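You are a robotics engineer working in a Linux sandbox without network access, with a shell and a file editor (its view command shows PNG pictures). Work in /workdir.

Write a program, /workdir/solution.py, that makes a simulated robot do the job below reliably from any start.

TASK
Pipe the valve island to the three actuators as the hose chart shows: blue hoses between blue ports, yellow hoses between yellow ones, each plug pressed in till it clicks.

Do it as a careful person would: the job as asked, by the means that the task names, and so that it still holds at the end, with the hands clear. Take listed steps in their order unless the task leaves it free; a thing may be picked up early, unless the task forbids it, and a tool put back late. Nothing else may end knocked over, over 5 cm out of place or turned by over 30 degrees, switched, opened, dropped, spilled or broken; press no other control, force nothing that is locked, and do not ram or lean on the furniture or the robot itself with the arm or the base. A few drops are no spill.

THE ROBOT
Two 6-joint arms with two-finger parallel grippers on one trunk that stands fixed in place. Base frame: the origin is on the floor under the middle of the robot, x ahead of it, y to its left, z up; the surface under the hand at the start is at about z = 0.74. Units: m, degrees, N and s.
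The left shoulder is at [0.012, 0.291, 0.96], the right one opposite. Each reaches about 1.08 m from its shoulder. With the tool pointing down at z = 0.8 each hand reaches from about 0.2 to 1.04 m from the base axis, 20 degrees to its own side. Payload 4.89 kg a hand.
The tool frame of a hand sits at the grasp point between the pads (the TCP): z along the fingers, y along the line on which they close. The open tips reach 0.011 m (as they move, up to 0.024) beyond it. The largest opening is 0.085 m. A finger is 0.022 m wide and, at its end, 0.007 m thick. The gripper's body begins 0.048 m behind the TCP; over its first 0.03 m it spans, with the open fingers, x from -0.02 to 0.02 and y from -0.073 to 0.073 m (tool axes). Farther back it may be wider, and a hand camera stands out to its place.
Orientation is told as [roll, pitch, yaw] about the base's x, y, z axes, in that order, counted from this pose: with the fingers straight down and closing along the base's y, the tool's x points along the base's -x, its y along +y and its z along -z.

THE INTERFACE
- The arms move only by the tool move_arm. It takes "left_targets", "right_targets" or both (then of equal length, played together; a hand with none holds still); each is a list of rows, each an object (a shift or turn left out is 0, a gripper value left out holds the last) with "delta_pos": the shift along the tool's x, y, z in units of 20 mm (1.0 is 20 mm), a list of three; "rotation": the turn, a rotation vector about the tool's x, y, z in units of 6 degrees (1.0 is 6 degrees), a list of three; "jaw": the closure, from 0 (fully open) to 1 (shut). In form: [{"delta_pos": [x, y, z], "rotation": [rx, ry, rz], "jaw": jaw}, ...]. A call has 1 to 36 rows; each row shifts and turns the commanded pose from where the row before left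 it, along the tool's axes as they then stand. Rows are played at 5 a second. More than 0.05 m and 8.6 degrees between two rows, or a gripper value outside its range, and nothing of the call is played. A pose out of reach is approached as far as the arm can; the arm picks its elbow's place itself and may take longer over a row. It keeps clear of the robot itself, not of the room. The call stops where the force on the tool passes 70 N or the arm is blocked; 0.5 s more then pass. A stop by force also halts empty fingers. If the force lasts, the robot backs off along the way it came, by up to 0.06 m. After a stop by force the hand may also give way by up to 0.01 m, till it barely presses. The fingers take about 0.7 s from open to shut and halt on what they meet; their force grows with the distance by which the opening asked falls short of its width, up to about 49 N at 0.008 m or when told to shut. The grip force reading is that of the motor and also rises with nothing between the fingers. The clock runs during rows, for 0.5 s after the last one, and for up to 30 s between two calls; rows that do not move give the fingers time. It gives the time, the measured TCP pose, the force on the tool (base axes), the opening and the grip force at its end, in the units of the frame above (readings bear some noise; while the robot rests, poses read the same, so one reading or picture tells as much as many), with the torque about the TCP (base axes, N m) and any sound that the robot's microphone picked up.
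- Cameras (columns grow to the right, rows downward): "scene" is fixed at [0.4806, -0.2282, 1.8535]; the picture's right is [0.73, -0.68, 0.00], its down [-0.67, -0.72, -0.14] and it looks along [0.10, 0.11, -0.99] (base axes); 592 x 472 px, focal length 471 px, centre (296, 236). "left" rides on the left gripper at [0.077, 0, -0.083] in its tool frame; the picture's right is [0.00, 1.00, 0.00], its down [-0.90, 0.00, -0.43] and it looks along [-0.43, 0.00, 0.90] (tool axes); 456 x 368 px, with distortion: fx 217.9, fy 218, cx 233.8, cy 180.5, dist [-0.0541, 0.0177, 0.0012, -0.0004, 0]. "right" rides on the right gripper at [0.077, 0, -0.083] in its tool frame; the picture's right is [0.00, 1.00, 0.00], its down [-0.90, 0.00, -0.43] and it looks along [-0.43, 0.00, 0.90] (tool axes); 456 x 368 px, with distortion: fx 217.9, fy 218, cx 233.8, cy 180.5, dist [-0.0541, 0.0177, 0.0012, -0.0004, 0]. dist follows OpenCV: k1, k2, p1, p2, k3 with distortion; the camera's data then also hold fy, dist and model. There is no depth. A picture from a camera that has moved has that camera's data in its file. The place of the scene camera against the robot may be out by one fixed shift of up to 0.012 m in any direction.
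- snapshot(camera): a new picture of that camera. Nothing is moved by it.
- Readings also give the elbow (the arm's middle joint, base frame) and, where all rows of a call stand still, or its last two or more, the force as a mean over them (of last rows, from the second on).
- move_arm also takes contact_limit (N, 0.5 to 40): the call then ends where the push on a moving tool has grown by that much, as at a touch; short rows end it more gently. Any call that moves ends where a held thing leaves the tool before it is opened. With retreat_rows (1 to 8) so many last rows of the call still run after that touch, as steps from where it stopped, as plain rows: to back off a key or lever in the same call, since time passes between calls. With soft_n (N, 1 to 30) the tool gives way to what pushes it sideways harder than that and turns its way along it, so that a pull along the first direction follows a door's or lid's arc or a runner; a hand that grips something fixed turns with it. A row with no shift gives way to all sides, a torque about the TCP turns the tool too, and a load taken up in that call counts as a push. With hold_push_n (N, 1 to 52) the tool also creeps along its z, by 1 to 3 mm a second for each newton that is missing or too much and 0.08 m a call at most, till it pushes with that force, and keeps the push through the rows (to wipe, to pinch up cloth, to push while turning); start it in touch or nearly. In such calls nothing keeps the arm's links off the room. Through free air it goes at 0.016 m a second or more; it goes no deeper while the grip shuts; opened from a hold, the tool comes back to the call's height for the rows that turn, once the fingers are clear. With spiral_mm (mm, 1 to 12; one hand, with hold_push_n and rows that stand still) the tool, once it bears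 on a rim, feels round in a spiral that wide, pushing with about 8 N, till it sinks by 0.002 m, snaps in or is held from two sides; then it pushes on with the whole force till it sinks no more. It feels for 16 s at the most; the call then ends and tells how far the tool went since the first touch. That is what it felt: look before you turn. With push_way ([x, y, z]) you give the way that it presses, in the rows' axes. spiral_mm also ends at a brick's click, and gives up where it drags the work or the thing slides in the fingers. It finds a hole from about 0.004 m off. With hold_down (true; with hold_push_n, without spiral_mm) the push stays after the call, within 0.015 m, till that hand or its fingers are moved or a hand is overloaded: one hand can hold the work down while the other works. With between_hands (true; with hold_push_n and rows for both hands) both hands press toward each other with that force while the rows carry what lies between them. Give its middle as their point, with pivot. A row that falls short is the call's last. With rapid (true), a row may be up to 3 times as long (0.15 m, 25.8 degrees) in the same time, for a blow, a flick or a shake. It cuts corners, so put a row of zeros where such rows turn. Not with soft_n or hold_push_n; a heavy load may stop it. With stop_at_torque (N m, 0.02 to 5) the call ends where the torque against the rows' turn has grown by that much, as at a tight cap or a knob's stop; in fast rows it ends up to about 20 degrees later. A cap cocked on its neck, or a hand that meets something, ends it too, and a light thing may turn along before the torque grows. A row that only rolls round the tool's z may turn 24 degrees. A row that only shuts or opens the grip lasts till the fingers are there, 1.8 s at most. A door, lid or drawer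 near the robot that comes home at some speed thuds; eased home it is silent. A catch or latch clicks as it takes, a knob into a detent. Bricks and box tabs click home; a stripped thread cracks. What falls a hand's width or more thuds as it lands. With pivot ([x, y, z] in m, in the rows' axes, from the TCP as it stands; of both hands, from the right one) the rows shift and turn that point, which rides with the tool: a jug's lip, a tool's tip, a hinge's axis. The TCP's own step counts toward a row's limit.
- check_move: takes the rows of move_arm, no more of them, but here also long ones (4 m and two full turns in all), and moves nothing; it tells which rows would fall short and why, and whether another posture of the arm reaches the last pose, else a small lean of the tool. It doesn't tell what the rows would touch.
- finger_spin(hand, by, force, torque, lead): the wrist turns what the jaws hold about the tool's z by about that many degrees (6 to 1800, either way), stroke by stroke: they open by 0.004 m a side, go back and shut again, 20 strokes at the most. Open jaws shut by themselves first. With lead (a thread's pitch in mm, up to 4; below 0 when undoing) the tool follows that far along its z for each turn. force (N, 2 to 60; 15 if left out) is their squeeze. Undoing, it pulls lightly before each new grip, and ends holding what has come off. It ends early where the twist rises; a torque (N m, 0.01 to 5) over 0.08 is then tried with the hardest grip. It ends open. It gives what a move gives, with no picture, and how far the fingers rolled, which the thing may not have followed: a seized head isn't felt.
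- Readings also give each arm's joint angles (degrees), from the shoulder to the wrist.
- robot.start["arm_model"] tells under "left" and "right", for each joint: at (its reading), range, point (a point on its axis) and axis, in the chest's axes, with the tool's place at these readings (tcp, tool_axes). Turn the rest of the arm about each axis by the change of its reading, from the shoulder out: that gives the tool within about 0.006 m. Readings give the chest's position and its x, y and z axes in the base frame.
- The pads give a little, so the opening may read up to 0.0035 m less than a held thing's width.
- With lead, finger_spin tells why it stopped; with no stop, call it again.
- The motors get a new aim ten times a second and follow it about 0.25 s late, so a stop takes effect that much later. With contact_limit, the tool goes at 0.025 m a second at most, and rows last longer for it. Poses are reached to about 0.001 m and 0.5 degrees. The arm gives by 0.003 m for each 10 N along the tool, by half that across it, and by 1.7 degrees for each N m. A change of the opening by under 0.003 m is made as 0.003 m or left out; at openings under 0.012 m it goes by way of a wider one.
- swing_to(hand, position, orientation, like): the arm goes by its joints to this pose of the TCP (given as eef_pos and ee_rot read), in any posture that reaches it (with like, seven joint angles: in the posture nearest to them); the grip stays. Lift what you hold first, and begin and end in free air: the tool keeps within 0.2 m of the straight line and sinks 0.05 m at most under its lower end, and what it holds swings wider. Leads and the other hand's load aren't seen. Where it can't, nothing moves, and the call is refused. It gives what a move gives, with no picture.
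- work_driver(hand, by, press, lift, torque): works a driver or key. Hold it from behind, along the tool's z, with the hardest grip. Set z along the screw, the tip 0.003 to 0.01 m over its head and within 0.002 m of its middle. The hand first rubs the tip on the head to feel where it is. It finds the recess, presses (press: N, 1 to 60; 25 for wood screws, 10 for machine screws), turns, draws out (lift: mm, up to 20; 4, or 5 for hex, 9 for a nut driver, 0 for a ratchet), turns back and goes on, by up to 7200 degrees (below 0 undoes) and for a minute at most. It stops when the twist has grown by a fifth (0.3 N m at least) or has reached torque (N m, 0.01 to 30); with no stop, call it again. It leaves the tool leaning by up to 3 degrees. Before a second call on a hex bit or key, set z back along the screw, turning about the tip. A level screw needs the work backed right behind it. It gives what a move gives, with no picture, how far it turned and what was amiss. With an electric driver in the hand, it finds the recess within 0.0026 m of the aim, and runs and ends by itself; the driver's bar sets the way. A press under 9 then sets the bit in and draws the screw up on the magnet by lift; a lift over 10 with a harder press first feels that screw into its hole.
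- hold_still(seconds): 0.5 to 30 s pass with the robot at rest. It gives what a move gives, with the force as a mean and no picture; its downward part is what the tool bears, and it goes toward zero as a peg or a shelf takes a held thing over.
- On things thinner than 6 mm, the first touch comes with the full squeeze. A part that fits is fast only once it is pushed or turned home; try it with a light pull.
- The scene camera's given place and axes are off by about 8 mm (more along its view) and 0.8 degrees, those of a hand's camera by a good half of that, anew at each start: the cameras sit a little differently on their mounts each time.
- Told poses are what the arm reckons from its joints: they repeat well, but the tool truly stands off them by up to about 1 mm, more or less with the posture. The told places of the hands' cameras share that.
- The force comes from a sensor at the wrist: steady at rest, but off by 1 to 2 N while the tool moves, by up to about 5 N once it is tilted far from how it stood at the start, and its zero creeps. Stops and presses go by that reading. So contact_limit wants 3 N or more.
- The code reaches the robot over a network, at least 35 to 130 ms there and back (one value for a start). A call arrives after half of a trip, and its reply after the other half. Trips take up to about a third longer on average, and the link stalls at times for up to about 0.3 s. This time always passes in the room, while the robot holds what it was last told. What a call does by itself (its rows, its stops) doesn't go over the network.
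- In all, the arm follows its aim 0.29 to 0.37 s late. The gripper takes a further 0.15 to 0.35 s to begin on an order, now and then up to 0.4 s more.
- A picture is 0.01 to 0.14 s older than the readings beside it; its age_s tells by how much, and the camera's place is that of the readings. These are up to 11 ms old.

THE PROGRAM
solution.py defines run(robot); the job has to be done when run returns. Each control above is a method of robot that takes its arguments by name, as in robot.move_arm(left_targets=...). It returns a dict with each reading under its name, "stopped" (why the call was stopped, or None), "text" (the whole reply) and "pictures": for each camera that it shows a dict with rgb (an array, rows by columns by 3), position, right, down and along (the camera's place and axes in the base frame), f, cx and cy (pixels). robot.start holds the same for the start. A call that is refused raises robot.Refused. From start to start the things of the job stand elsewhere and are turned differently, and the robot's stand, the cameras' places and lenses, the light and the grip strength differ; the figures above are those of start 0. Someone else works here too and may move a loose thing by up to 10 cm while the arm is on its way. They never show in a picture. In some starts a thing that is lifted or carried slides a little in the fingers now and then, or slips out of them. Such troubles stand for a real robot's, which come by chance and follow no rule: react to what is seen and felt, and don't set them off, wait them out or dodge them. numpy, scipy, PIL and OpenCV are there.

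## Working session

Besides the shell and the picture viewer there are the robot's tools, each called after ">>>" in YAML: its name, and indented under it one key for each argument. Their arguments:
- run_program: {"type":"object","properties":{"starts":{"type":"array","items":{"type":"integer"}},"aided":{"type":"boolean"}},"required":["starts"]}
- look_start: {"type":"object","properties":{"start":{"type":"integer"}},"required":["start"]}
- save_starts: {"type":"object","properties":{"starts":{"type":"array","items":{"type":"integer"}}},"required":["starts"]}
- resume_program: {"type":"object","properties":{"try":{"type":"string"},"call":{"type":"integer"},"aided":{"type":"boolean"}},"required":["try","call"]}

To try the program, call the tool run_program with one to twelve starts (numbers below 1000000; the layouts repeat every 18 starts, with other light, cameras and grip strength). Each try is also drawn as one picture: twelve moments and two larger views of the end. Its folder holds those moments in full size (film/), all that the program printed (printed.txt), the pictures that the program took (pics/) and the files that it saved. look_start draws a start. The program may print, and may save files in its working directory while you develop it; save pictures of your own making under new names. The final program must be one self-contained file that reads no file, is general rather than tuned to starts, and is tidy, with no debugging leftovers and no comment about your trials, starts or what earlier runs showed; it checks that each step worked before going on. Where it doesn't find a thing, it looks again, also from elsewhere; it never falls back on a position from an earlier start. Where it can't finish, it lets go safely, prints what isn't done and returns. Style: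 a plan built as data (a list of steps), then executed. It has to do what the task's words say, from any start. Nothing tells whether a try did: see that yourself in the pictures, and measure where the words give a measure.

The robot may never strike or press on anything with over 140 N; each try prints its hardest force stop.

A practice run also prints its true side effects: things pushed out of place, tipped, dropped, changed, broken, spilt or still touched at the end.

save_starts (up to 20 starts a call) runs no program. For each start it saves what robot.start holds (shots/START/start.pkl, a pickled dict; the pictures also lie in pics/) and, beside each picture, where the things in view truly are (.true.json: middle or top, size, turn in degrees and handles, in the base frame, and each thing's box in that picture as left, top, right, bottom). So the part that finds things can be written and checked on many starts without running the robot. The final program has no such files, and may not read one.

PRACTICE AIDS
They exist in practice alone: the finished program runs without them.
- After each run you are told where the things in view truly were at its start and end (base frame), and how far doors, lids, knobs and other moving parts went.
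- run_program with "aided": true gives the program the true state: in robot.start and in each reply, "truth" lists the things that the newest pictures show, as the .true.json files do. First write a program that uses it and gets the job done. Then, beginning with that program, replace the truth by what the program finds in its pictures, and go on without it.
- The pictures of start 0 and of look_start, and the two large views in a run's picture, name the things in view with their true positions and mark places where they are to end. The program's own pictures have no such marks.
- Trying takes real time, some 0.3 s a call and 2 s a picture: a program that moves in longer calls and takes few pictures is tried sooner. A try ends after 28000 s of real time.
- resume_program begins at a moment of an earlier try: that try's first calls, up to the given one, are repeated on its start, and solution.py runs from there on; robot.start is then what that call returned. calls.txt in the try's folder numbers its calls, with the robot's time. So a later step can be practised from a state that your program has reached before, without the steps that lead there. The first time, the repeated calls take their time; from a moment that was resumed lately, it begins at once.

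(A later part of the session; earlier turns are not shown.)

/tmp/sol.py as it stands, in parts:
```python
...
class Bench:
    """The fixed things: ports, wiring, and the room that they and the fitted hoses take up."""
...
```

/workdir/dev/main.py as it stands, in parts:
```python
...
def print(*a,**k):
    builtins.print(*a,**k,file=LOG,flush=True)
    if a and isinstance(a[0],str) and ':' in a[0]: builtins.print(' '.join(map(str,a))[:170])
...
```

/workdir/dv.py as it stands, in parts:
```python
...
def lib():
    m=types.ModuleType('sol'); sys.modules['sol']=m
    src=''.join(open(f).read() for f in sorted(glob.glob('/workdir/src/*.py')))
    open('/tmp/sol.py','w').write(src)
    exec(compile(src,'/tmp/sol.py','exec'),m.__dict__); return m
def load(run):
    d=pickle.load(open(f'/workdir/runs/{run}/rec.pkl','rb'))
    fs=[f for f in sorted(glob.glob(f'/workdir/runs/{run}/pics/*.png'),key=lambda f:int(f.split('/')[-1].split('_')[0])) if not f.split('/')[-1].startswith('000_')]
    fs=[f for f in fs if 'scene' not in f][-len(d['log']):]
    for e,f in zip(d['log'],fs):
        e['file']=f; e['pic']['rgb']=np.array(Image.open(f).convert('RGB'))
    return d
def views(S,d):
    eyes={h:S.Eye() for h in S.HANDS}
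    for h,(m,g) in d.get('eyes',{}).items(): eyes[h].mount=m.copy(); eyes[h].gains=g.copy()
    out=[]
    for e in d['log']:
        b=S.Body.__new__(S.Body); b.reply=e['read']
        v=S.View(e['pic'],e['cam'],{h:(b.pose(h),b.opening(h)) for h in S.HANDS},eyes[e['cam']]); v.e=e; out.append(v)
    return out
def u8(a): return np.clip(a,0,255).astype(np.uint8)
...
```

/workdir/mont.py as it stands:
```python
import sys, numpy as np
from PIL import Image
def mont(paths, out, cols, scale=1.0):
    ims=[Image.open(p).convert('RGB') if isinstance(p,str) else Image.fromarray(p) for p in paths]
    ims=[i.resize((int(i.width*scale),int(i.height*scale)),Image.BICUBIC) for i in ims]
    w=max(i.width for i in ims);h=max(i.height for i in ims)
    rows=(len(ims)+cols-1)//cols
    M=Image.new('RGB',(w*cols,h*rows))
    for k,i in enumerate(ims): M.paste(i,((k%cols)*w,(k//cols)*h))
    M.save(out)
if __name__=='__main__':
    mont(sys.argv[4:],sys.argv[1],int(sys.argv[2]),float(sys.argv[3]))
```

```bash
cd /workdir && for s in 15; do echo == $s; cat runs/022_start$s/log.txt | cut -c1-480 | sed 's/; the commanded pose is now the measured one//; s/a move was stopped: stopped in//'; done
```

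```text
== 15
yellow hose of valve 3 46.1 68
 pick right 50 [ 0.851 -0.48 ] 263
 grip l 14.1 fwd -1.3 up 2.2 3deg m0.94 grip r 16.0 fwd 0.5 up 1.8 2deg m0.95 hover r -0.0 0.03 hover l -0.1 0.06 [3.7 3.9] [1.9 3.6] in r [1.3 0.2]
 [0.9 1.0] [1.6 4.3] in l [ 0.  -0.3]
 24N/1.3 29N/1.6 r
yellow hose of valve 3: a plug is stuck at the mouth of its port 115
 grip l 14.1 fwd -0.9 up 1.3 1deg m0.93 grip r 15.6 fwd -2.9 up -0.2 5deg m0.90 hover r -0.1 0.05 hover l -0.3 0.02 [1.1 1.0] [3.5 4.6] in r [ 3.1 -0.3]
 [2.5 3.7] in l [-0.6 -0.7]
 22N/3.1 25N/6.1 r
 21N/2.8 29N/3.1 l
yellow hose of valve 3: a plug is stuck at the mouth of its port 143
 grip l 14.1 fwd -0.9 up 0.1 0deg m0.93 grip r 14.1 fwd -4.7 up -0.9 4deg m0.85<STOP stopped in row 4 (right hand): the held thing left the tool; @152>yellow hose of valve 3:  row 4 (right hand): the held thing left the tool 152
<STOP stopped in row 9 (right hand): the held thing left the tool; @165>yellow hose of valve 3:  row 9 (right hand): the held thing left the tool 165
 grip l 14.1 fwd -0.9 up 0.0 1deg m0.96 grip r 16.0 fwd -0.7 up 0.5 2deg m0.87 hover r -0.1 0.01 hover l -0.8 0.01 [3.1 3.5] [1.6 3.4] in r [0.3 0.3]
 [3.4 3.8] [0.3 0.3] [0.2 0.3] [1.7 3.4] in l [-0.4 -1. ]
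 22N/3.3 27N/5.3 r
 19N/3.9 26N/5.3 l
 neck 0.0087 33N/0.2 30N/4.3 r snap
 neck 0.008 32N/0.4 28N/4.7 l snap
blue hose of valve 3 312.6 224
 pick left 50 [0.869 0.42 ] 94
 grip l 16.0 fwd -0.1 up 0.6 1deg m0.91 grip r 14.1 fwd -0.6 up 0.3 2deg m0.85 hover r 0.3 0.00 hover l -0.1 0.00 [0.4 0.4] [0.3 0.3] [0.4 0.3] [3.1 3.8] in r [-0.9 -0.4]
 [4.5 4.6] in l [-0.2 -0.9]
 21N/2.6 26N/4.6 r
 19N/5.0 26N/6.6 l
 neck 0.0091 32N/0.2 34N/0.5 44N/0.6 44N/0.9 53N/1.0 48N/4.9 r snap
 neck 0.0076 32N/0.6 29N/4.9 l snap
blue hose of valve 1 435.5 295
 pick left 50 [0.734 0.422] 88
 grip l 16.0 fwd -0.7 up 0.2 1deg m0.91 grip r 14.1 fwd -0.1 up -1.1 2deg m0.86 hover l -0.3 0.11 hover r -0.3 -0.02 [3.8 4.0] [0.7 0.7] [3.3 3.5] [3.6 3.9] [0.7 0.6] [1.0 1.1] [0.7 0.8] [0.5 0.6] [0.8 0.8] [0.9 0.9] [0.7 0.8] [0.9 0.9] [1.0 1.0] [1.0 1.1] [1.1 1.0] [1.2 1.2] [0.9 0.9]blue hose of valve 1: a plug did not go into its port 374
<STOP stopped in row 7 (right hand): the held thing left the tool; @377>blue hose of valve 1:  row 7 (right hand): the held thing left the tool 377
 grip l 16.0 fwd -1.6 up 0.5 3deg m0.90 grip r 15.2 fwd -0.8 up 0.6 2deg m0.80 hover l 0.2 0.10 hover r 0.2 0.02 [3.0 4.2] in l [ 0.3 -0.4]
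 [3.5 3.7] [0.4 0.4] [3.2 3.5] [0.4 0.4] [0.3 0.4] [0.3 0.3] [3.1 3.4] [0.4 0.5] [0.3 0.3] [0.4 0.4] [0.7 0.7] [0.6 0.5] [0.5 0.5] [0.4 0.5] [0.6 0.6] [0.6 0.6] [0.4 0.4]blue hose of valve 1: a plug did not go into its port 455
 grip l 15.6 fwd -1.8 up 0.3 2deg m0.90 grip r 13.7 fwd 0.1 up 0.1 1deg m0.89 hover l 0.2 0.11 hover r -0.6 -0.02 [2.8 4.3] in l [-0.1 -0.4]
 [2.7 3.6] in r [-1.7  0.6]
 23N/2.5 25N/5.4 l
 24N/1.5 28N/1.8 r
blue hose of valve 1: a plug is stuck at the mouth of its port 479
 grip l 14.1 fwd -4.0 up -0.3 5deg m0.91 grip r 14.1 fwd 2.9 up 0.3 5deg m0.92 hover l -0.4 0.12 hover r 0.3 -0.01 [0.8 0.9] [0.8 0.8] [3.7 4.1] in l [-1.9 -0.5]
 [2.8 2.9] [0.1 0.1] [3.4 3.4] [0.3 0.3] [0.3 0.3] [0.3 0.3] [3.3 3.4] [0.1 0.1] [0.3 0.3] [0.2 0.2] [0.3 0.3] [0.3 0.3] [0.3 0.1] [-0.1 -0.0] [0.3 0.2] [0.4 0.4] [0.5 0.4]blue hose of valve 1: a plug did not go into its port 551
 grip l 14.1 fwd 0.1 up 0.1 0deg m0.91 grip r 14.1 fwd 0.6 up 0.1 1deg m0.91 hover l -0.3 0.06 hover r -0.2 0.01 [2.9 3.8] in l [-1.7 -0.4]
 [2.7 3.0] [0.2 0.2] [2.8 3.2] [0.4 0.4] [0.5 3.2] in r [-0.6  0.6]
 21N/3.0 26N/5.0 l
 22N/3.1 28N/3.7 r
 neck 0.0084 31N/0.2 35N/0.7 43N/0.8 38N/5.1 l snap
 neck 0.0091 30N/0.1 33N/1.1 43N/1.2 40N/6.3 r snap
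yellow hose of valve 1 963.7 605
 pick right 50 [ 0.68  -0.499] 272
<thud @618 go><STOP stopped in row 10 (right hand): the held thing left the tool @618>yellow hose of valve 1:  row 10 (right hand): the held thing left the tool 618
 pick right 50 [ 0.687 -0.574] 273
 grip l 14.1 fwd -2.1 up 1.4 1deg m0.98 grip r 16.0 fwd 1.2 up 0.8 0deg m0.94 hover l 0.4 0.09 hover r -0.0 -0.03 [2.4 3.5] in l [-0.9 -0.7]
 [2.5 3.4] in r [1.  0.3]
 20N/3.7 28N/5.1 l
 18N/4.6 28N/5.1 r
 neck 0.0084 32N/0.3 28N/4.9 l snap
 neck 0.0091 32N/0.2<STOP stopped in row 5 (right hand): the force on the tool passed  @681> 2N/0.3 38N/0.5 37N/5.8 r snap
blue hose of valve 2 1097.0 686
 pick left 50 [0.699 0.353] 89
 grip l 16.0 fwd -0.5 up 0.2 1deg m0.91 grip r 14.1 fwd -3.2 up 0.3 4deg m0.81 hover l -0.1 0.08 hover r -0.8 0.10 [0.6 0.6] [0.5 0.5] [4.5 6.1] in l [-2.  -0.6]
 [-0.3 -0.3] [2.9 3.7] in r [2.5 0.8]
 22N/2.3 23N/7.3 l snap
 24N/3.9 29N/4.1 r
 neck 0.0087 33N/0.1 30N/4.6 r snap
yellow hose of valve 2 1198.4 747
 pick right 50 [ 0.816 -0.383] 273
 grip l 14.1 fwd -3.1 up 2.3 0deg m0.98 grip r 16.0 fwd 1.8 up 1.5 0deg m0.97 hover l 1.2 0.10 hover r 0.1 -0.04 [0.9 0.9] [5.4 6.6] in l [ 1.5 -0.5]
 [2.6 4.1] in r [0.2 0.8]
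 21N/2.4 22N/6.3 l snap
 20N/4.5 26N/6.0 r
 neck 0.0087 34N/0.2 36N/0.8 42N/0.9 42N/2.7 48N/5.2 r snap
```

```bash
cd /workdir && tail -14 runs/022_start17/log.txt | cut -c1-150 | head -5; cat > t5.py <<'E'
from dv import *
S=lib(); d=load('022_start17'); V=views(S,d); bench=S.Bench(d['ports'],d['wiring'])
W=[v for v in V if 410<v.e['call']<443]
for v in W: print(v.e['call'],v.hand,v.e['who'][2])
print([(t['name'],t['centre']) for t in d['end'] if 'yellow' in t['name'] and t['centre'][2]<.76])
mont([u8(v.rgb) for v in W[:6]],'v/a.png',3,.9)
E
rm v/a.png; python3 t5.py
```

```text
yellow hose of valve 2 671.8 424
 pick right 20 [ 0.758 -0.327] 302
yellow hose of valve 2: the plug is no longer where it lay 431
 pick right 50 [ 0.72  -0.282] 137
yellow hose of valve 2: the plug is no longer where it lay 442
427 right look
431 right look
436 right look
442 right look
[('yellow air hose', [0.759, -0.346, 0.744])]
```

View /workdir/v/a.png

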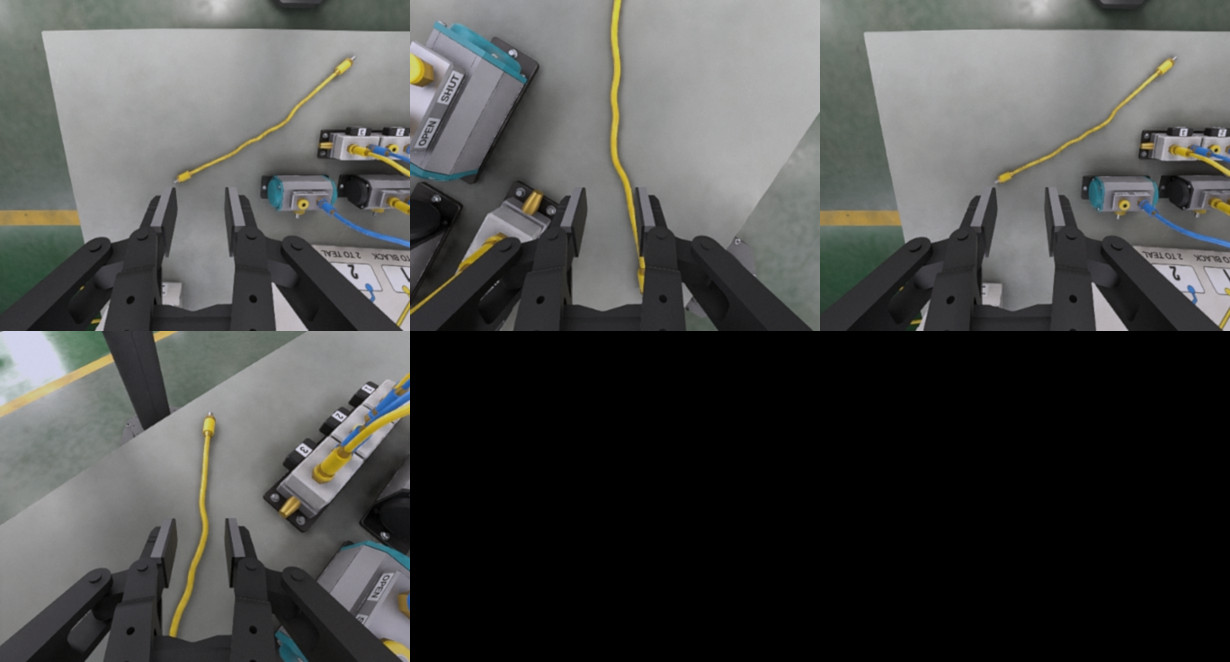

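```bash
cd /workdir && ls && wc -l src/*.py && cat build.sh && cat src/10_base.py src/20_view.py
```

```text
__pycache__
bak
build.sh
dev
dv.py
e1.py
e2.py
e3.py
e4.py
e5.py
explib.py
g.py
ik.py
mont.py
pics
runs
shots
solution.py
src
start0
t1.py
t2.py
t3.py
t4.py
t5.py
t6.py
v
  105 src/10_base.py
  114 src/20_view.py
  156 src/22_ports.py
  144 src/24_plugs.py
  106 src/30_robot.py
   98 src/40_survey.py
  294 src/50_fetch.py
  179 src/60_plug_in.py
   72 src/70_plan.py
 1268 total
#!/bin/bash
cd /workdir
if [ -n "$1" ]; then cat src/*.py dev/rec.py dev/$1.py > solution.py; else cat src/*.py > solution.py; fi
python3 -m py_compile solution.py
"""Pipe a valve island to three actuators as its hose chart shows.

The hand cameras find the ports, calibrate themselves on them and read the
chart.  For each hose one hand takes a plug off the table and lifts it, the
other hand takes the hanging end, and both plugs are pressed in till they snap.
"""
import itertools
from dataclasses import dataclass
from functools import cached_property

import cv2
import numpy as np
from scipy import ndimage
from scipy.optimize import least_squares
from scipy.spatial.transform import Rotation

UP = np.array([0.0, 0.0, 1.0])
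HANDS = ("left", "right")
SIDE = {"left": 1.0, "right": -1.0}
OTHER = {"left": "right", "right": "left"}
COLOURS = ("blue", "yellow")

TABLE_Z = 0.74
VALVE_PORT_HEIGHT = 0.056
ACTUATOR_PORT_HEIGHT = 0.083
PORT_PITCH = 0.036
VALVE_PITCH = 0.074
RING_RADIUS = 0.009
HOLE_RADIUS = 0.0036

# A plug's parts: from and to (counted from its tip), and radius.
HEX = (0.012, 0.017, 0.0074)
SLEEVE = (0.017, 0.039, 0.0077)
CRIMP = (0.039, 0.0445, 0.0046)
HOSE_END = (0.0445, 0.06, 0.0033)
SLEEVE_MIDDLE = 0.028
HOSE_LENGTH = 0.336
SEATED_DEPTH = 0.012


class Trouble(Exception):
    """A step did not work out."""


# ---------------------------------------------------------------- geometry

def unit(v):
    v = np.asarray(v, float)
    return v / np.linalg.norm(v, axis=-1, keepdims=True)


def length(v):
    return float(np.linalg.norm(v))


def heading(degrees):
    return np.array([np.cos(np.radians(degrees)), np.sin(np.radians(degrees)), 0.0])


def azimuth(v):
    return float(np.degrees(np.arctan2(v[1], v[0])) % 360)


def turn(vector):
    return Rotation.from_rotvec(vector).as_matrix()


def angle_between(a, b):
    return float(np.degrees(np.arccos(np.clip(unit(a) @ unit(b), -1, 1))))


def across(axis):
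    """Two unit vectors at right angles to an axis and to each other."""
    first = unit(np.cross(axis, np.eye(3)[np.argmin(np.abs(axis))]))
    return first, np.cross(axis, first)


def attitude(camera_side, lean):
    """Tool axes with the camera toward an azimuth and the fingers leaning that way."""
    a, t = heading(camera_side), np.radians(lean)
    z = np.sin(t) * a - np.cos(t) * UP
    x = np.cos(t) * a + np.sin(t) * UP
    return np.stack([x, np.cross(z, x), z], axis=1)


@dataclass
class Pose:
    pos: np.ndarray
    rot: np.ndarray

    def to_base(self, points):
        return np.asarray(points) @ self.rot.T + self.pos

    def to_tool(self, points):
        return (np.asarray(points) - self.pos) @ self.rot

    def shifted(self, shift):
        return Pose(self.pos + shift, self.rot)

    def turn_to(self, other):
        return Rotation.from_matrix(self.rot.T @ other.rot).as_rotvec()

    def toward(self, other, part):
        return Pose(self.pos + part * (other.pos - self.pos),
                    self.rot @ turn(part * self.turn_to(other)))


# ----------------------------------------------------------------- cameras

class Eye:
    """What is learnt about one hand camera: its mount's error and its colour cast."""

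    def __init__(self):
        self.mount = np.zeros(6)
        self.gains = np.ones(3, np.float32)


class View:
    """One picture of a hand camera, with the hands as they stood."""

    def __init__(self, picture, hand, hands, eye):
        self.hand, self.hands, self.eye = hand, hands, eye
        axes = np.stack([picture[name] for name in ("right", "down", "along")], axis=1)
        self.told = Pose(np.array(picture["position"], float), axes)
        self.matrix = np.array([[picture["f"], 0, picture["cx"]],
                                [0, picture.get("fy", picture["f"]), picture["cy"]], [0, 0, 1.0]])
        self.dist = np.array(picture.get("dist", np.zeros(5)), float)
        self.raw = np.asarray(picture["rgb"])
        self.size = np.array(self.raw.shape[1::-1])

    @property
    def camera(self):
        return Pose(self.told.to_base(self.eye.mount[3:]), self.told.rot @ turn(self.eye.mount[:3]))

    @cached_property
    def rgb(self):
        return self.raw.astype(np.float32) * self.eye.gains

    @cached_property
    def tint(self):
        """For each hose colour, how fully each pixel shows it, from 0 to 1."""
        warm, green = chroma(self.rgb)
        brightness = self.rgb.sum(axis=-1) + 25
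        hues = {"blue": -warm - 2.5 * np.maximum(np.abs(green) - 0.03, 0),
                "yellow": warm - 2.5 * np.maximum(np.abs(green - 0.28 * warm - 0.008) - 0.033, 0)}
        maps = {}
        for colour, hue in hues.items():
            gloss = 0.6 * np.clip(brightness - 540, 0, 130) * np.clip((hue - 0.035) / 0.03, 0, 1)
            strength = np.maximum(hue, 0) * brightness + gloss
            nearby = cv2.blur(cv2.dilate(cv2.blur(strength, (2, 2)), np.ones((9, 9))), (5, 5))
            maps[colour] = np.minimum(strength / np.maximum(0.8 * nearby, 0.17 * brightness + 6), 1)
        return maps

    def project(self, points):
        local = self.camera.to_tool(points)
        depth = np.maximum(local[..., 2], 1e-3)
        x, y = np.clip(local[..., 0] / depth, -3, 3), np.clip(local[..., 1] / depth, -3, 3)
        k1, k2, p1, p2, k3 = self.dist
        r2 = x * x + y * y
        scale = 1 + r2 * (k1 + r2 * (k2 + r2 * k3))
        bent = np.stack([x * scale + 2 * p1 * x * y + p2 * (r2 + 2 * x * x),
                         y * scale + 2 * p2 * x * y + p1 * (r2 + 2 * y * y)], axis=-1)
        return bent * np.diag(self.matrix)[:2] + self.matrix[:2, 2]

    def rays(self, pixels):
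        pixels = np.asarray(pixels, float)
        flat = cv2.undistortPoints(pixels.reshape(-1, 1, 2), self.matrix, self.dist).reshape(-1, 2)
        rays = unit(np.c_[flat, np.ones(len(flat))] @ self.camera.rot.T)
        return rays.reshape(pixels.shape[:-1] + (3,))

    def on_level(self, pixels, z):
        origin, rays = self.camera.pos, self.rays(pixels)
        return origin + rays * ((z - origin[2]) / rays[..., 2:])

    def sample(self, image, points):
        """The image's values at a two-dimensional array of points."""
        pixels = self.project(points).astype(np.float32)
        return cv2.remap(image, pixels[..., 0], pixels[..., 1], cv2.INTER_LINEAR)

    def shows(self, points, margin=6):
        """Whether points lie in the picture and clear of the own gripper."""
        pixels = self.project(points)
        inside = np.all((pixels > margin) & (pixels < self.size - margin), axis=-1)
        finger = 1800 * self.hands[self.hand][1] / 2 + 12
        aside = np.maximum(np.abs(np.abs(pixels[..., 0] - self.matrix[0, 2]) - finger) - 22, 0)
        edge = self.matrix[1, 2] + 330 * self.hands[self.hand][1] + np.minimum(0.45 * aside, 70)
        return inside & (pixels[..., 1] < edge - margin)


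def chroma(rgb):
    """Red against blue, and green against both, as shares of the brightness."""
    red, green, blue = np.moveaxis(rgb, -1, 0)
    total = red + green + blue + 25
    return (red - blue) / total, (green - (red + blue) / 2) / total


def level_grid(centre, half_x, half_y, cell):
    """Points on the level plane round a centre; the first index runs along x."""
    xs, ys = (np.arange(-round(half / cell), round(half / cell) + 1) * cell for half in (half_x, half_y))
    x, y = np.meshgrid(xs, ys, indexing="ij")
    return np.stack([x, y, np.zeros_like(x)], axis=-1) + centre


def peaks(score, window, least):
    """Indices of the local maxima of a map, best first."""
    found = np.argwhere((score == ndimage.maximum_filter(score, window)) & (score > least))
    return sorted(map(tuple, found), key=lambda at: -score[at])


def balance_white(view):
    """Sets a camera's gains so that the bench top comes out neutral grey."""
    bench_top = level_grid([0.72, -0.1, TABLE_Z], 0.14, 0.4, 0.005)
    pixels = view.sample(view.raw, bench_top)[view.shows(bench_top)].astype(np.float32)
    grey = np.median(pixels, axis=0)
    for _ in range(3):
        ratios = np.log((pixels + 1) / grey)
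        alike = (np.ptp(ratios, axis=1) < 0.12) & (np.abs(ratios.mean(axis=1)) < 0.3)
        grey = pixels[alike].mean(axis=0) if alike.any() else grey
    view.eye.gains = (150 / grey).astype(np.float32)
```

```bash
cd /workdir && cat src/22_ports.py src/24_plugs.py
```

```text
# ------------------------------------------------------- ports and the chart

def spots(flat, radius, least):
    """Places and strengths of round spots of about this radius in a map."""
    score = ndimage.gaussian_filter(flat, 0.5 * radius) - ndimage.gaussian_filter(flat, 1.2 * radius)
    return [(at, float(score[at])) for at in peaks(score, int(2 * radius) | 1, least)]


def even_rows(points, shortest, longest, slack):
    """Index triples of points that stand evenly spaced in a line."""
    for i, k in itertools.combinations(range(len(points)), 2):
        if shortest < length(points[i] - points[k]) / 2 < longest:
            misses = np.linalg.norm(points - (points[i] + points[k]) / 2, axis=1)
            if misses.min() < slack:
                yield i, int(misses.argmin()), k


def ring_pairs(view, z):
    """Blue and yellow rings that stand side by side on a level, with each pair's strength."""
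    cell = 0.002
    middle = view.on_level([view.matrix[0, 2], 120], z)
    grid = level_grid(middle, 0.3, 0.45, cell)
    seen = view.shows(grid)
    blue, yellow = (spots(view.sample(view.tint[c], grid) * seen, RING_RADIUS / cell, 0.15) for c in COLOURS)
    return [(np.array([grid[b], grid[y]]), b_score + y_score) for b, b_score in blue for y, y_score in yellow
            if abs(length(grid[b] - grid[y]) - PORT_PITCH) < 0.008]


def pair_rows(pairs, shortest, longest, slack):
    """Rows of three ring pairs, listed from the robot's left, with each row's strength."""
    middles = np.array([rings.mean(axis=0) for rings, _ in pairs])
    for row in even_rows(middles, shortest, longest, slack):
        rings = np.array([pairs[i][0] for i in sorted(row, key=lambda i: -middles[i, 1])])
        way = unit(rings[0, 0] - rings[2, 0])
        slants = unit(rings[:, 0] - rings[:, 1]) @ way
        if abs(slants.sum()) > 2.85:
            steps = np.array([0.5, -0.5])[:, None] * np.sign(slants[0]) * PORT_PITCH * way
            yield rings.mean(axis=1, keepdims=True) + steps, sum(pairs[i][1] for i in row) + abs(slants.sum())


def find_ports(view):
    """The twelve ports as an array [valves or actuators, unit from the left, colour, xyz], or None."""
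    valves = pair_rows(ring_pairs(view, TABLE_Z + VALVE_PORT_HEIGHT), 0.9 * VALVE_PITCH, 1.1 * VALVE_PITCH, 0.005)
    actuators = list(pair_rows(ring_pairs(view, TABLE_Z + ACTUATOR_PORT_HEIGHT), 0.13, 0.22, 0.02))
    best, ports = 0.0, None
    for (front, front_score), (back, back_score) in itertools.product(valves, actuators):
        apart = length((back - front).mean(axis=(0, 1))[:2])
        parallel = angle_between(front[0, 0] - front[0, 1], back[0, 0] - back[0, 1]) < 12
        if parallel and 0.06 < apart < 0.14 and front_score + back_score > best:
            best, ports = front_score + back_score, np.array([front, back])
    return ports


def find_hole(view, port, colour, reach):
    """Where a port's hole lies on its level by this picture, and how well the ring matched."""
    cell = 0.00025
    radii = np.linalg.norm(level_grid(np.zeros(3), RING_RADIUS, RING_RADIUS, cell), axis=-1)
    ring = np.clip((radii - HOLE_RADIUS) / 0.0012 + 0.5, 0, 1).astype(np.float32)
    face = (radii < RING_RADIUS - 0.0015).astype(np.float32)
    grid = level_grid(port, RING_RADIUS + reach, RING_RADIUS + reach, cell)
    warmth = view.rgb[..., 0] - view.rgb[..., 2]
    flat = view.sample(warmth if colour == "yellow" else -warmth, grid)
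    pattern = (ring - (ring * face).sum() / face.sum()) * face
    local = [cv2.matchTemplate(image, face / face.sum(), cv2.TM_CCORR) for image in (flat, flat * flat)]
    spread = np.sqrt(np.maximum(local[1] - local[0] ** 2, 0) + 25)
    match = cv2.matchTemplate(flat, pattern, cv2.TM_CCORR) / (spread * length(pattern) * np.sqrt(face.sum()))
    match *= np.clip(local[0] / 40, 0, 1)
    at = np.unravel_index(match.argmax(), match.shape)
    shift = (np.array(at) - (np.array(match.shape) - 1) / 2) * cell
    return port + np.append(shift, 0), float(match[at]) * (np.abs(shift).max() < reach - cell)


def calibrate(views, ports):
    """Fits the ports and both cameras' mounts to the holes seen; gives the ports and the miss in pixels."""
    eyes = list({view.hand: view.eye for view in views}.values())
    rough = ports.reshape(12, 3)
    places, miss = rough.copy(), np.inf
    for reach in (0.009, 0.004, 0.003):
        sightings = []
        for view in views:
            steep = unit(view.camera.pos - places)[:, 2] > 0.6
            holes = [(i, *find_hole(view, places[i], COLOURS[i % 2], reach))
                     for i in np.flatnonzero(steep & view.shows(places, 14))]
            holes = [(i, view.project(hole)) for i, hole, match in holes if match > 0.6]
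            if holes:
                sightings.append((view, [i for i, _ in holes], np.array([pixel for _, pixel in holes])))

        def misses(x):
            for k, eye in enumerate(eyes):
                eye.mount = x[26 + 6 * k:32 + 6 * k].copy()
            places[:, :2], places[:, 2] = x[:24].reshape(12, 2), np.repeat(x[24:26], 6)
            parts = [(view.project(places[which]) - pixels).ravel() for view, which, pixels in sightings]
            mounts = x[26:].reshape(-1, 6) / np.repeat([0.02, 0.006], 3)
            return np.concatenate(parts + [0.3 * mounts.ravel(), 30 * (places - rough).ravel()])

        start = np.concatenate([places[:, :2].ravel(), places[::6, 2]] + [eye.mount for eye in eyes])
        fit = least_squares(misses, start, loss="soft_l1", f_scale=0.4, x_scale=0.001)
        count = sum(2 * len(which) for _, which, _ in sightings)
        miss = float(np.median(np.abs(misses(fit.x)[:count]))) if count >= 100 else np.inf
    return places.reshape(ports.shape), miss


def cap_colours(view, ports):
    """The colour of each actuator's end caps."""
    colours = []
    for pair in ports[1]:
        along = unit(pair[0] - pair[1])
        steps = np.concatenate([np.arange(-0.058, -0.040, 0.002), np.arange(0.040, 0.058, 0.002)])
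        depths = np.arange(-0.016, 0.017, 0.002)
        points = (pair.mean(axis=0) - 0.035 * UP + steps[:, None, None] * along
                  + depths[None, :, None] * np.cross(along, UP))
        colours.append(boldest(view.sample(view.rgb, points)))
    return np.array(colours)


def boldest(patch):
    """The chroma of a patch's most colourful third."""
    shades = np.stack(chroma(patch.reshape(-1, 3)), axis=1)
    order = np.argsort(np.linalg.norm(shades, axis=1))
    return np.median(shades[order[-len(order) // 3:]], axis=0)


def read_chart(view, caps):
    """For each valve from the left, the actuator that the chart leads it to; or None."""
    def along_line(image, start, end):
        track = (start + np.linspace(0, 1, 24)[:, None] * (end - start)).astype(np.float32)
        return cv2.remap(image, track[None, :, 0], track[None, :, 1], cv2.INTER_LINEAR)[0]

    def drawn(low, high):
        """How much of a line with a knee at each end there is between two dots."""
        rise = (labels - boxes).mean(axis=0)
        return max(np.mean(along_line(lines, low + knee * rise, high - knee * rise) > 0.25)
                   for knee in (0.1, 0.13, 0.16, 0.2))

    yellow = view.tint["yellow"]
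    lines = cv2.dilate(np.maximum(yellow, 0), np.ones((2, 2)))
    dots = np.array([at[::-1] for at, _ in spots(yellow * view.rgb[..., 1] / 150, 3.0, 0.2)[:60]], float)
    rows = [dots[sorted(row, key=lambda i: -dots[i, 0])] for row in even_rows(dots, 35, 85, 7)] if len(dots) else []
    best, reading = 0.8, None
    for boxes, labels in itertools.permutations(rows, 2):
        rise, pitch = (labels - boxes).mean(axis=0), length(boxes[0] - boxes[1])
        if not (0.6 < rise[1] / pitch < 1.4 and np.abs(labels - boxes - rise).max() < 0.25 * pitch
                and abs(rise[0]) < 0.6 * pitch):
            continue
        table = np.array([[drawn(low, high) for high in labels] for low in boxes])
        links = max(itertools.permutations(range(3)), key=lambda order: table[range(3), order].sum())
        if table[range(3), links].mean() > best:
            best = table[range(3), links].mean()
            step = (labels[0] - labels[2]) / 2
            shades = [boldest(np.array([along_line(view.rgb, dot + k * rise - 0.1 * step, dot + k * rise + 0.45 * step)
                                        for k in (0.12, 0.2, 0.28)])) for dot in labels]
            units = min(itertools.permutations(range(3)), key=lambda order: length(caps[list(order)] - shades))
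            reading = [units[label] for label in links]
    return reading


# ------------------------------------------------------------------- plugs

@dataclass
class Plug:
    tip: np.ndarray
    back: np.ndarray

    def at(self, behind_tip):
        return self.tip + behind_tip * self.back

    @property
    def sleeve(self):
        return self.at(SLEEVE_MIDDLE)

    def to_base(self, pose):
        return Plug(pose.to_base(self.tip), pose.rot @ self.back)

    def to_tool(self, pose):
        return Plug(pose.to_tool(self.tip), self.back @ pose.rot)


def scan_for_plugs(view, colour, grid, angles):
    """Plugs that lie in the plane of a grid, best first.

    An angle of zero has the hose leave along the grid's first index."""
    first, second = grid[1, 0] - grid[0, 0], grid[0, 1] - grid[0, 0]
    cell = 1000 * length(first)
    flat = view.sample(view.tint[colour], grid)
    cells = np.argwhere((ndimage.gaussian_filter(flat, 3.5 / cell) > 0.6) & view.shows(grid))
    cos, sin = np.cos(np.radians(angles))[:, None], np.sin(np.radians(angles))[:, None]

    def strip(start, end, aside):
        along = np.linspace(start, end, 6)
        steps = np.stack([along * cos - aside * sin, along * sin + aside * cos]) / cell
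        return ndimage.map_coordinates(flat, cells.T[:, :, None, None] + steps[:, None], order=1).mean(axis=-1)

    def both(start, end, aside):
        return np.minimum(strip(start, end, aside), strip(start, end, -aside))

    hose = np.max([strip(18, 29, aside) for aside in (-2, 0, 2)], axis=0)
    scores = (both(-9, 9, 5.3) - 0.6 * both(-9, 9, 11) - 0.6 * both(15, 25, 7.5)
              - 0.8 * strip(-28, -20, 0) - 0.8 * np.maximum(0.6 - hose, 0))
    best, which = np.zeros(flat.shape), np.zeros(flat.shape, int)
    best[tuple(cells.T)], which[tuple(cells.T)] = scores.max(axis=1), scores.argmax(axis=1)
    found = []
    for at in peaks(best, int(18 / cell) | 1, 0.4):
        back = unit(cos[which[at]] * first + sin[which[at]] * second)
        found.append((Plug(grid[at] - SLEEVE_MIDDLE * back, back), float(best[at])))
    return found


def box_distance(origin, rays, low, high):
    """How far along each ray a box begins; infinite where the ray misses it."""
    with np.errstate(divide="ignore"):
        ends = np.stack([(low - origin) / rays, (high - origin) / rays])
    enter, leave = ends.min(axis=0).max(axis=-1), ends.max(axis=0).min(axis=-1)
    return np.where((enter < leave) & (leave > 0), enter, np.inf)


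def finger_distance(view, rays):
    """How far along each ray of a view the nearest finger of either hand lies."""
    nearest = np.full(rays.shape[:-1], np.inf)
    for pose, opening in view.hands.values():
        origin, local = pose.to_tool(view.camera.pos), rays @ pose.rot
        tips = 0.0255 - 0.0125 * (opening / 0.085) ** 3
        for sign in (-1, 1):
            for half, thick, behind, front in ((0.012, 0.009, 0.04, 0.0), (0.015, 0.03, 0.08, 0.036)):
                sides = np.sort(sign * (opening / 2 - 0.0012 + np.array([0, thick])))
                low, high = [-half, sides[0], tips - behind], [half, sides[1], tips - front]
                nearest = np.minimum(nearest, box_distance(origin, local, np.array(low), np.array(high)))
    return nearest


def cover(origin, rays, plug, parts):
    """How much of each ray's pixel these cylinders of a plug cover, from 0 to 1."""
    aside = unit(np.cross(rays, plug.back))
    along = np.cross(aside, rays)
    lengthwise, endwise = along @ plug.back, np.abs(rays @ plug.back)
    offset = origin - plug.tip
    off_axis, from_tip = np.abs(aside @ offset), along @ offset
    outside = np.inf
    for start, end, radius in parts:
        bulge = endwise * np.sqrt(np.maximum(radius ** 2 - off_axis ** 2, 1e-9))
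        beyond = np.abs(from_tip - lengthwise * (start + end) / 2) - lengthwise * (end - start) / 2 - bulge
        outside = np.minimum(outside, np.maximum(off_axis - radius, beyond))
    return 0.5 - 0.5 * np.tanh(outside / (0.005 * length(offset)))


def fit_plug(views, colour, guess, holder=None, prior=None):
    """Fits a plug's place and direction to pictures; gives the plug and how well it matches (up to 1).

    With a holder the plug rides in that hand and is given in its tool frame."""
    def placed(plug, view):
        return plug.to_base(view.hands[holder][0]) if holder else plug

    def patch(view, plug):
        ends = view.project([plug.at(0.0), plug.at(0.055)])
        margin = 3.5 / length(plug.sleeve - view.camera.pos)
        low, high = np.clip([ends.min(axis=0) - margin, ends.max(axis=0) + margin], 0, view.size - 1).astype(int)
        pixels = np.mgrid[low[0]:high[0] + 1, low[1]:high[1] + 1].reshape(2, -1).T
        rays = view.rays(pixels)
        keep = cover(view.camera.pos, rays, plug, [(0.008, 0.041, 0.0115), (0.04, 0.05, 0.008)]) > 0.5
        level = rays - np.outer(rays @ plug.back, plug.back)
        to_axis = level @ (plug.sleeve - view.camera.pos) / np.sum(level ** 2, axis=1)
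        keep &= finger_distance(view, rays) > to_axis
        column, row = pixels[keep].T
        return rays[keep], [view.tint[c][row, column] for c in COLOURS]

    def drawn(view, rays, plug):
        parts = [(HEX, "yellow", 0.8), (SLEEVE, colour, 1.0), (CRIMP, "yellow", 0.8), (HOSE_END, colour, 1.0)]
        if (view.camera.pos - plug.sleeve) @ plug.back < 0:
            parts.reverse()
        tints = {c: np.zeros(len(rays)) for c in COLOURS}
        for part, shade, strength in parts:
            covered = cover(view.camera.pos, rays, plug, [part])
            for c in COLOURS:
                tints[c] += covered * ((c == shade) * strength - tints[c])
        return [tints[c] for c in COLOURS]

    def varied(x):
        back = unit(start.back + 40 * x[3:] @ np.array(across(start.back)))
        return Plug(start.sleeve + x[:3] - SLEEVE_MIDDLE * back, back)

    def misses(x):
        plug = varied(x)
        parts = [model - seen for view, (rays, tints) in zip(views, patches)
                 for model, seen in zip(drawn(view, rays, placed(plug, view)), tints)]
        parts += [60 * (plug.sleeve - guess.sleeve), plug.back - guess.back] + ([prior(plug)] if prior else [])
        return np.concatenate(parts)

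    start = guess
    for _ in range(2):
        patches = [patch(view, placed(start, view)) for view in views]
        if min(len(rays) for rays, _ in patches) < 20:
            return guess, 0.0
        fit = least_squares(misses, np.zeros(5), x_scale=0.001, max_nfev=25)
        start = varied(fit.x)
    matches = []
    for view, (rays, tints) in zip(views, patches):
        model = np.concatenate(drawn(view, rays, placed(start, view)))
        matches.append(1 - np.sum((model - np.concatenate(tints)) ** 2) / max(np.sum(model ** 2), 1))
    return start, float(min(matches))
```

```bash
cd /workdir && cat src/30_robot.py src/40_survey.py
```

```text
# ------------------------------------------------------------------- robot

class Body:
    """Moves the hands to poses in the base frame and keeps the last readings."""

    FINGERS_DOWN = np.diag([-1.0, 1.0, -1.0])
    MOST_ROWS = 36

    def __init__(self, robot):
        self.robot = robot
        self.reply = robot.start
        self.aim = {hand: self.pose(hand) for hand in HANDS}
        self.eyes = {hand: Eye() for hand in HANDS}
        self.sounds = ""

    def pose(self, hand):
        rot = Rotation.from_euler("xyz", self.reply[hand + "_ee_rot"], degrees=True)
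        return Pose(np.array(self.reply[hand + "_eef_pos"]), rot.as_matrix() @ self.FINGERS_DOWN)

    def load(self, hand):
        """The force on the tool and the torque about its TCP."""
        return np.array([self.reply[hand + "_wrist_force"], self.reply[hand + "_ft_torque"]])

    def opening(self, hand):
        return self.reply[hand + "_opening"]

    def call(self, control, **arguments):
        try:
            reply = getattr(self.robot, control)(**arguments)
        except self.robot.Refused as refusal:
            raise Trouble(f"the robot refused a call: {refusal}") from refusal
        self.sounds += " " + str(reply.get("heard") or "")
        return reply

    def look(self, hand):
        picture = self.call("snapshot", camera=hand)["pictures"][hand]
        return View(picture, hand, {h: (self.pose(h), self.opening(h)) for h in HANDS}, self.eyes[hand])

    @staticmethod
    def row(start, end):
        return {"delta_pos": (start.to_tool(end.pos) / 0.02).tolist(),
                "rotation": (np.degrees(start.turn_to(end)) / 6).tolist()}

    def reaches(self, hand, pose):
        reply = self.call("check_move", **{hand + "_targets": [self.row(self.aim[hand], pose)]})
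        return not any("fall short" in name for name in reply)

    def within_reach(self, hand, pose):
        """The pose, drawn toward the hand's shoulder till the arm gets there with some to spare."""
        inward = unit((np.array([0.06, 0.42 * SIDE[hand], 0]) - pose.pos) * [1, 1, 0])
        for _ in range(6):
            if self.reaches(hand, pose.shifted(-0.015 * inward)):
                break
            pose = pose.shifted(0.03 * inward)
        return pose

    def send(self, rows, **options):
        self.reply = self.call("move_arm", **{h + "_targets": r for h, r in rows.items()}, **options)
        return self.reply["stopped"]

    def set_jaws(self, hand, width):
        self.send({hand: [{"jaw": jaw_for(width)}]})

    def move(self, paths, step=0.04, rest=1, width=None, **options):
        """Leads hands through lists of poses; tells why the move stopped, if it did."""
        tracks = {hand: [self.aim[hand]] for hand in paths}
        for goals in zip(*paths.values()):
            legs = [(tracks[hand][-1], goal) for hand, goal in zip(paths, goals)]
            count = int(np.ceil(max(max(length(b.pos - a.pos) / step, np.degrees(length(a.turn_to(b))) / 8, 1)
                                    for a, b in legs)))
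            for hand, (a, b) in zip(paths, legs):
                tracks[hand] += [a.toward(b, (i + 1) / count) for i in range(count)]
        rows = {}
        for hand, track in tracks.items():
            track += [track[-1]] * rest
            rows[hand] = [self.row(a, b) for a, b in zip(track, track[1:])]
            if width and hand in width:
                rows[hand][0]["jaw"] = jaw_for(width[hand])
        stopped = None
        for first in range(0, len(track) - 1, self.MOST_ROWS):
            stopped = self.send({h: r[first:first + self.MOST_ROWS] for h, r in rows.items()}, **options)
            if stopped:
                break
        for hand, track in tracks.items():
            self.aim[hand] = self.pose(hand) if stopped else track[-1]
        return stopped

    def go(self, paths, **options):
        """A move through free air, which has to arrive."""
        for _ in range(2):
            stopped = self.move(paths, **options)
            if stopped:
                raise Trouble(f"a move was stopped: {stopped}")
            astray = [hand for hand in paths if length(self.pose(hand).pos - self.aim[hand].pos) > 0.004
                      or length(self.pose(hand).turn_to(self.aim[hand])) > 0.05]
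            if not astray:
                return
            paths = {hand: paths[hand][-1:] for hand in astray}
            self.aim.update({hand: self.pose(hand) for hand in astray})
        raise Trouble(f"the {astray[0]} hand did not reach its goal")


def jaw_for(width):
    return float(np.clip(1 - width / 0.085, 0, 1))


# ------------------------------------------------------------------ survey

def mirrored(hand, camera_side):
    """An azimuth given for the left hand, as it is for this hand."""
    return camera_side if hand == "left" else 360 - camera_side


def viewpoint(target, camera_side, lean, distance):
    """A hand pose from which the camera sees a target clear of the fingers."""
    rot = attitude(camera_side, lean)
    return Pose(target - rot @ [0.065, 0, distance - 0.083], rot)


def parked(hand):
    return Pose(np.array([0.55, 0.42 * SIDE[hand], 1.05]), attitude(180, 0))


class Bench:
    """The fixed things: ports, wiring, and the room that they and the fitted hoses take up."""

    def __init__(self, ports, wiring):
        self.ports, self.wiring = ports, wiring
        left = unit(ports[0, 0, 0] - ports[0, 2, 0])
        self.frame = Pose(ports[0].mean(axis=(0, 1)), np.stack([np.cross(left, UP), left, UP], axis=1))
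        self.boxes = [(np.array([-0.046, -0.138, -0.06]), np.array([0.03, 0.138, 0.0]))]
        for middle in self.frame.to_tool(ports[1].mean(axis=1)):
            self.boxes.append((middle - [0.036, 0.072, 0.09], middle + [0.045, 0.072, 0.0]))
        self.arches = np.zeros((0, 3))

    def place(self, ahead, left, z):
        return np.append(self.frame.to_base([ahead, left, 0])[:2], z)

    def add_hose(self, start, end):
        span = length(end - start)
        angles = np.linspace(0, np.pi, 30)[:, None]
        rise = 0.03 + np.sqrt(max(HOSE_LENGTH ** 2 - span ** 2, 0)) * 0.47
        arch = start + (end - start) * (1 - np.cos(angles)) / 2 + rise * np.sin(angles) ** 0.7 * UP
        self.arches = np.concatenate([self.arches, np.nan_to_num(arch)])

    def clearance(self, points):
        """How far points lie from the island, the actuators, the chart's room and the fitted hoses."""
        local = self.frame.to_tool(points)
        gaps = [np.linalg.norm(np.maximum(np.maximum(low - local, local - high), 0), axis=-1)
                for low, high in self.boxes]
        before_chart = (local - [0.12, 0, -VALVE_PORT_HEIGHT]) @ [-0.77, 0, 0.64]
        gaps.append(np.maximum(before_chart, np.abs(local[:, 1]) - 0.33))
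        if len(self.arches):
            gaps.append(np.linalg.norm(points[:, None] - self.arches, axis=-1).min(axis=1) - 0.01)
        return np.min(gaps, axis=0)

    def hides(self, eye, point):
        """Whether the island or an actuator stands between an eye and a point."""
        origin, ray = self.frame.to_tool(eye), unit(point - eye) @ self.frame.rot
        return any(box_distance(origin, ray, low, high) < length(point - eye) for low, high in self.boxes)


def survey(body):
    """Finds the ports, calibrates both hand cameras on them and reads the chart."""
    body.go({"left": [Pose(np.array([0.68, 0.2, 1.06]), attitude(180, -5))],
               "right": [Pose(np.array([0.68, -0.3, 1.06]), attitude(180, -5))]},
            width=dict.fromkeys(HANDS, 0.085))
    for hand in HANDS:
        balance_white(body.look(hand))
    body.go({"left": [parked("left")]})
    for x, y, z, lean in ((0.66, -0.08, 1.06, -15), (0.74, -0.08, 1.08, -10), (0.66, -0.22, 1.06, -15),
                          (0.66, 0.08, 1.06, -15), (0.6, -0.08, 1.15, -15)):
        body.go({"right": [Pose(np.array([x, y, z]), attitude(180, lean))]})
        overview = body.look("right")
        ports = find_ports(overview)
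        if ports is not None:
            break
    else:
        raise Trouble("the ports were not found")
    middle = ports.mean(axis=(0, 1, 2))
    caps = cap_colours(overview, ports)
    for back, aside, lean in ((0.14, 0.0, -38), (0.1, 0.1, -40), (0.1, -0.1, -40), (0.05, 0.0, -30)):
        body.go({"right": [Pose(middle + [-back, aside, 0.29], attitude(180, lean))]})
        wiring = read_chart(body.look("right"), caps)
        if wiring:
            break
    else:
        raise Trouble("the chart could not be read")
    views = [overview]
    for further in (0.0, 0.03):
        for hand in ("right", "left"):
            for side, lean, aside, distance in ((180, -3, 0.02, 0.25), (230, -12, 0.0, 0.2), (170, -32, -0.04, 0.19),
                                                (105, -27, 0.07, 0.19), (125, 0, 0.04, 0.21)):
                target = middle + [0, aside * SIDE[hand], 0]
                station = viewpoint(target, mirrored(hand, side), lean, distance + further)
                body.go({hand: [body.within_reach(hand, station)]}, rest=2)
                views.append(body.look(hand))
            body.go({hand: [parked(hand)]})
        fitted, miss = calibrate(views, ports)
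        if miss < 0.6:
            return Bench(fitted, wiring)
    raise Trouble("the ports could not be measured")
```

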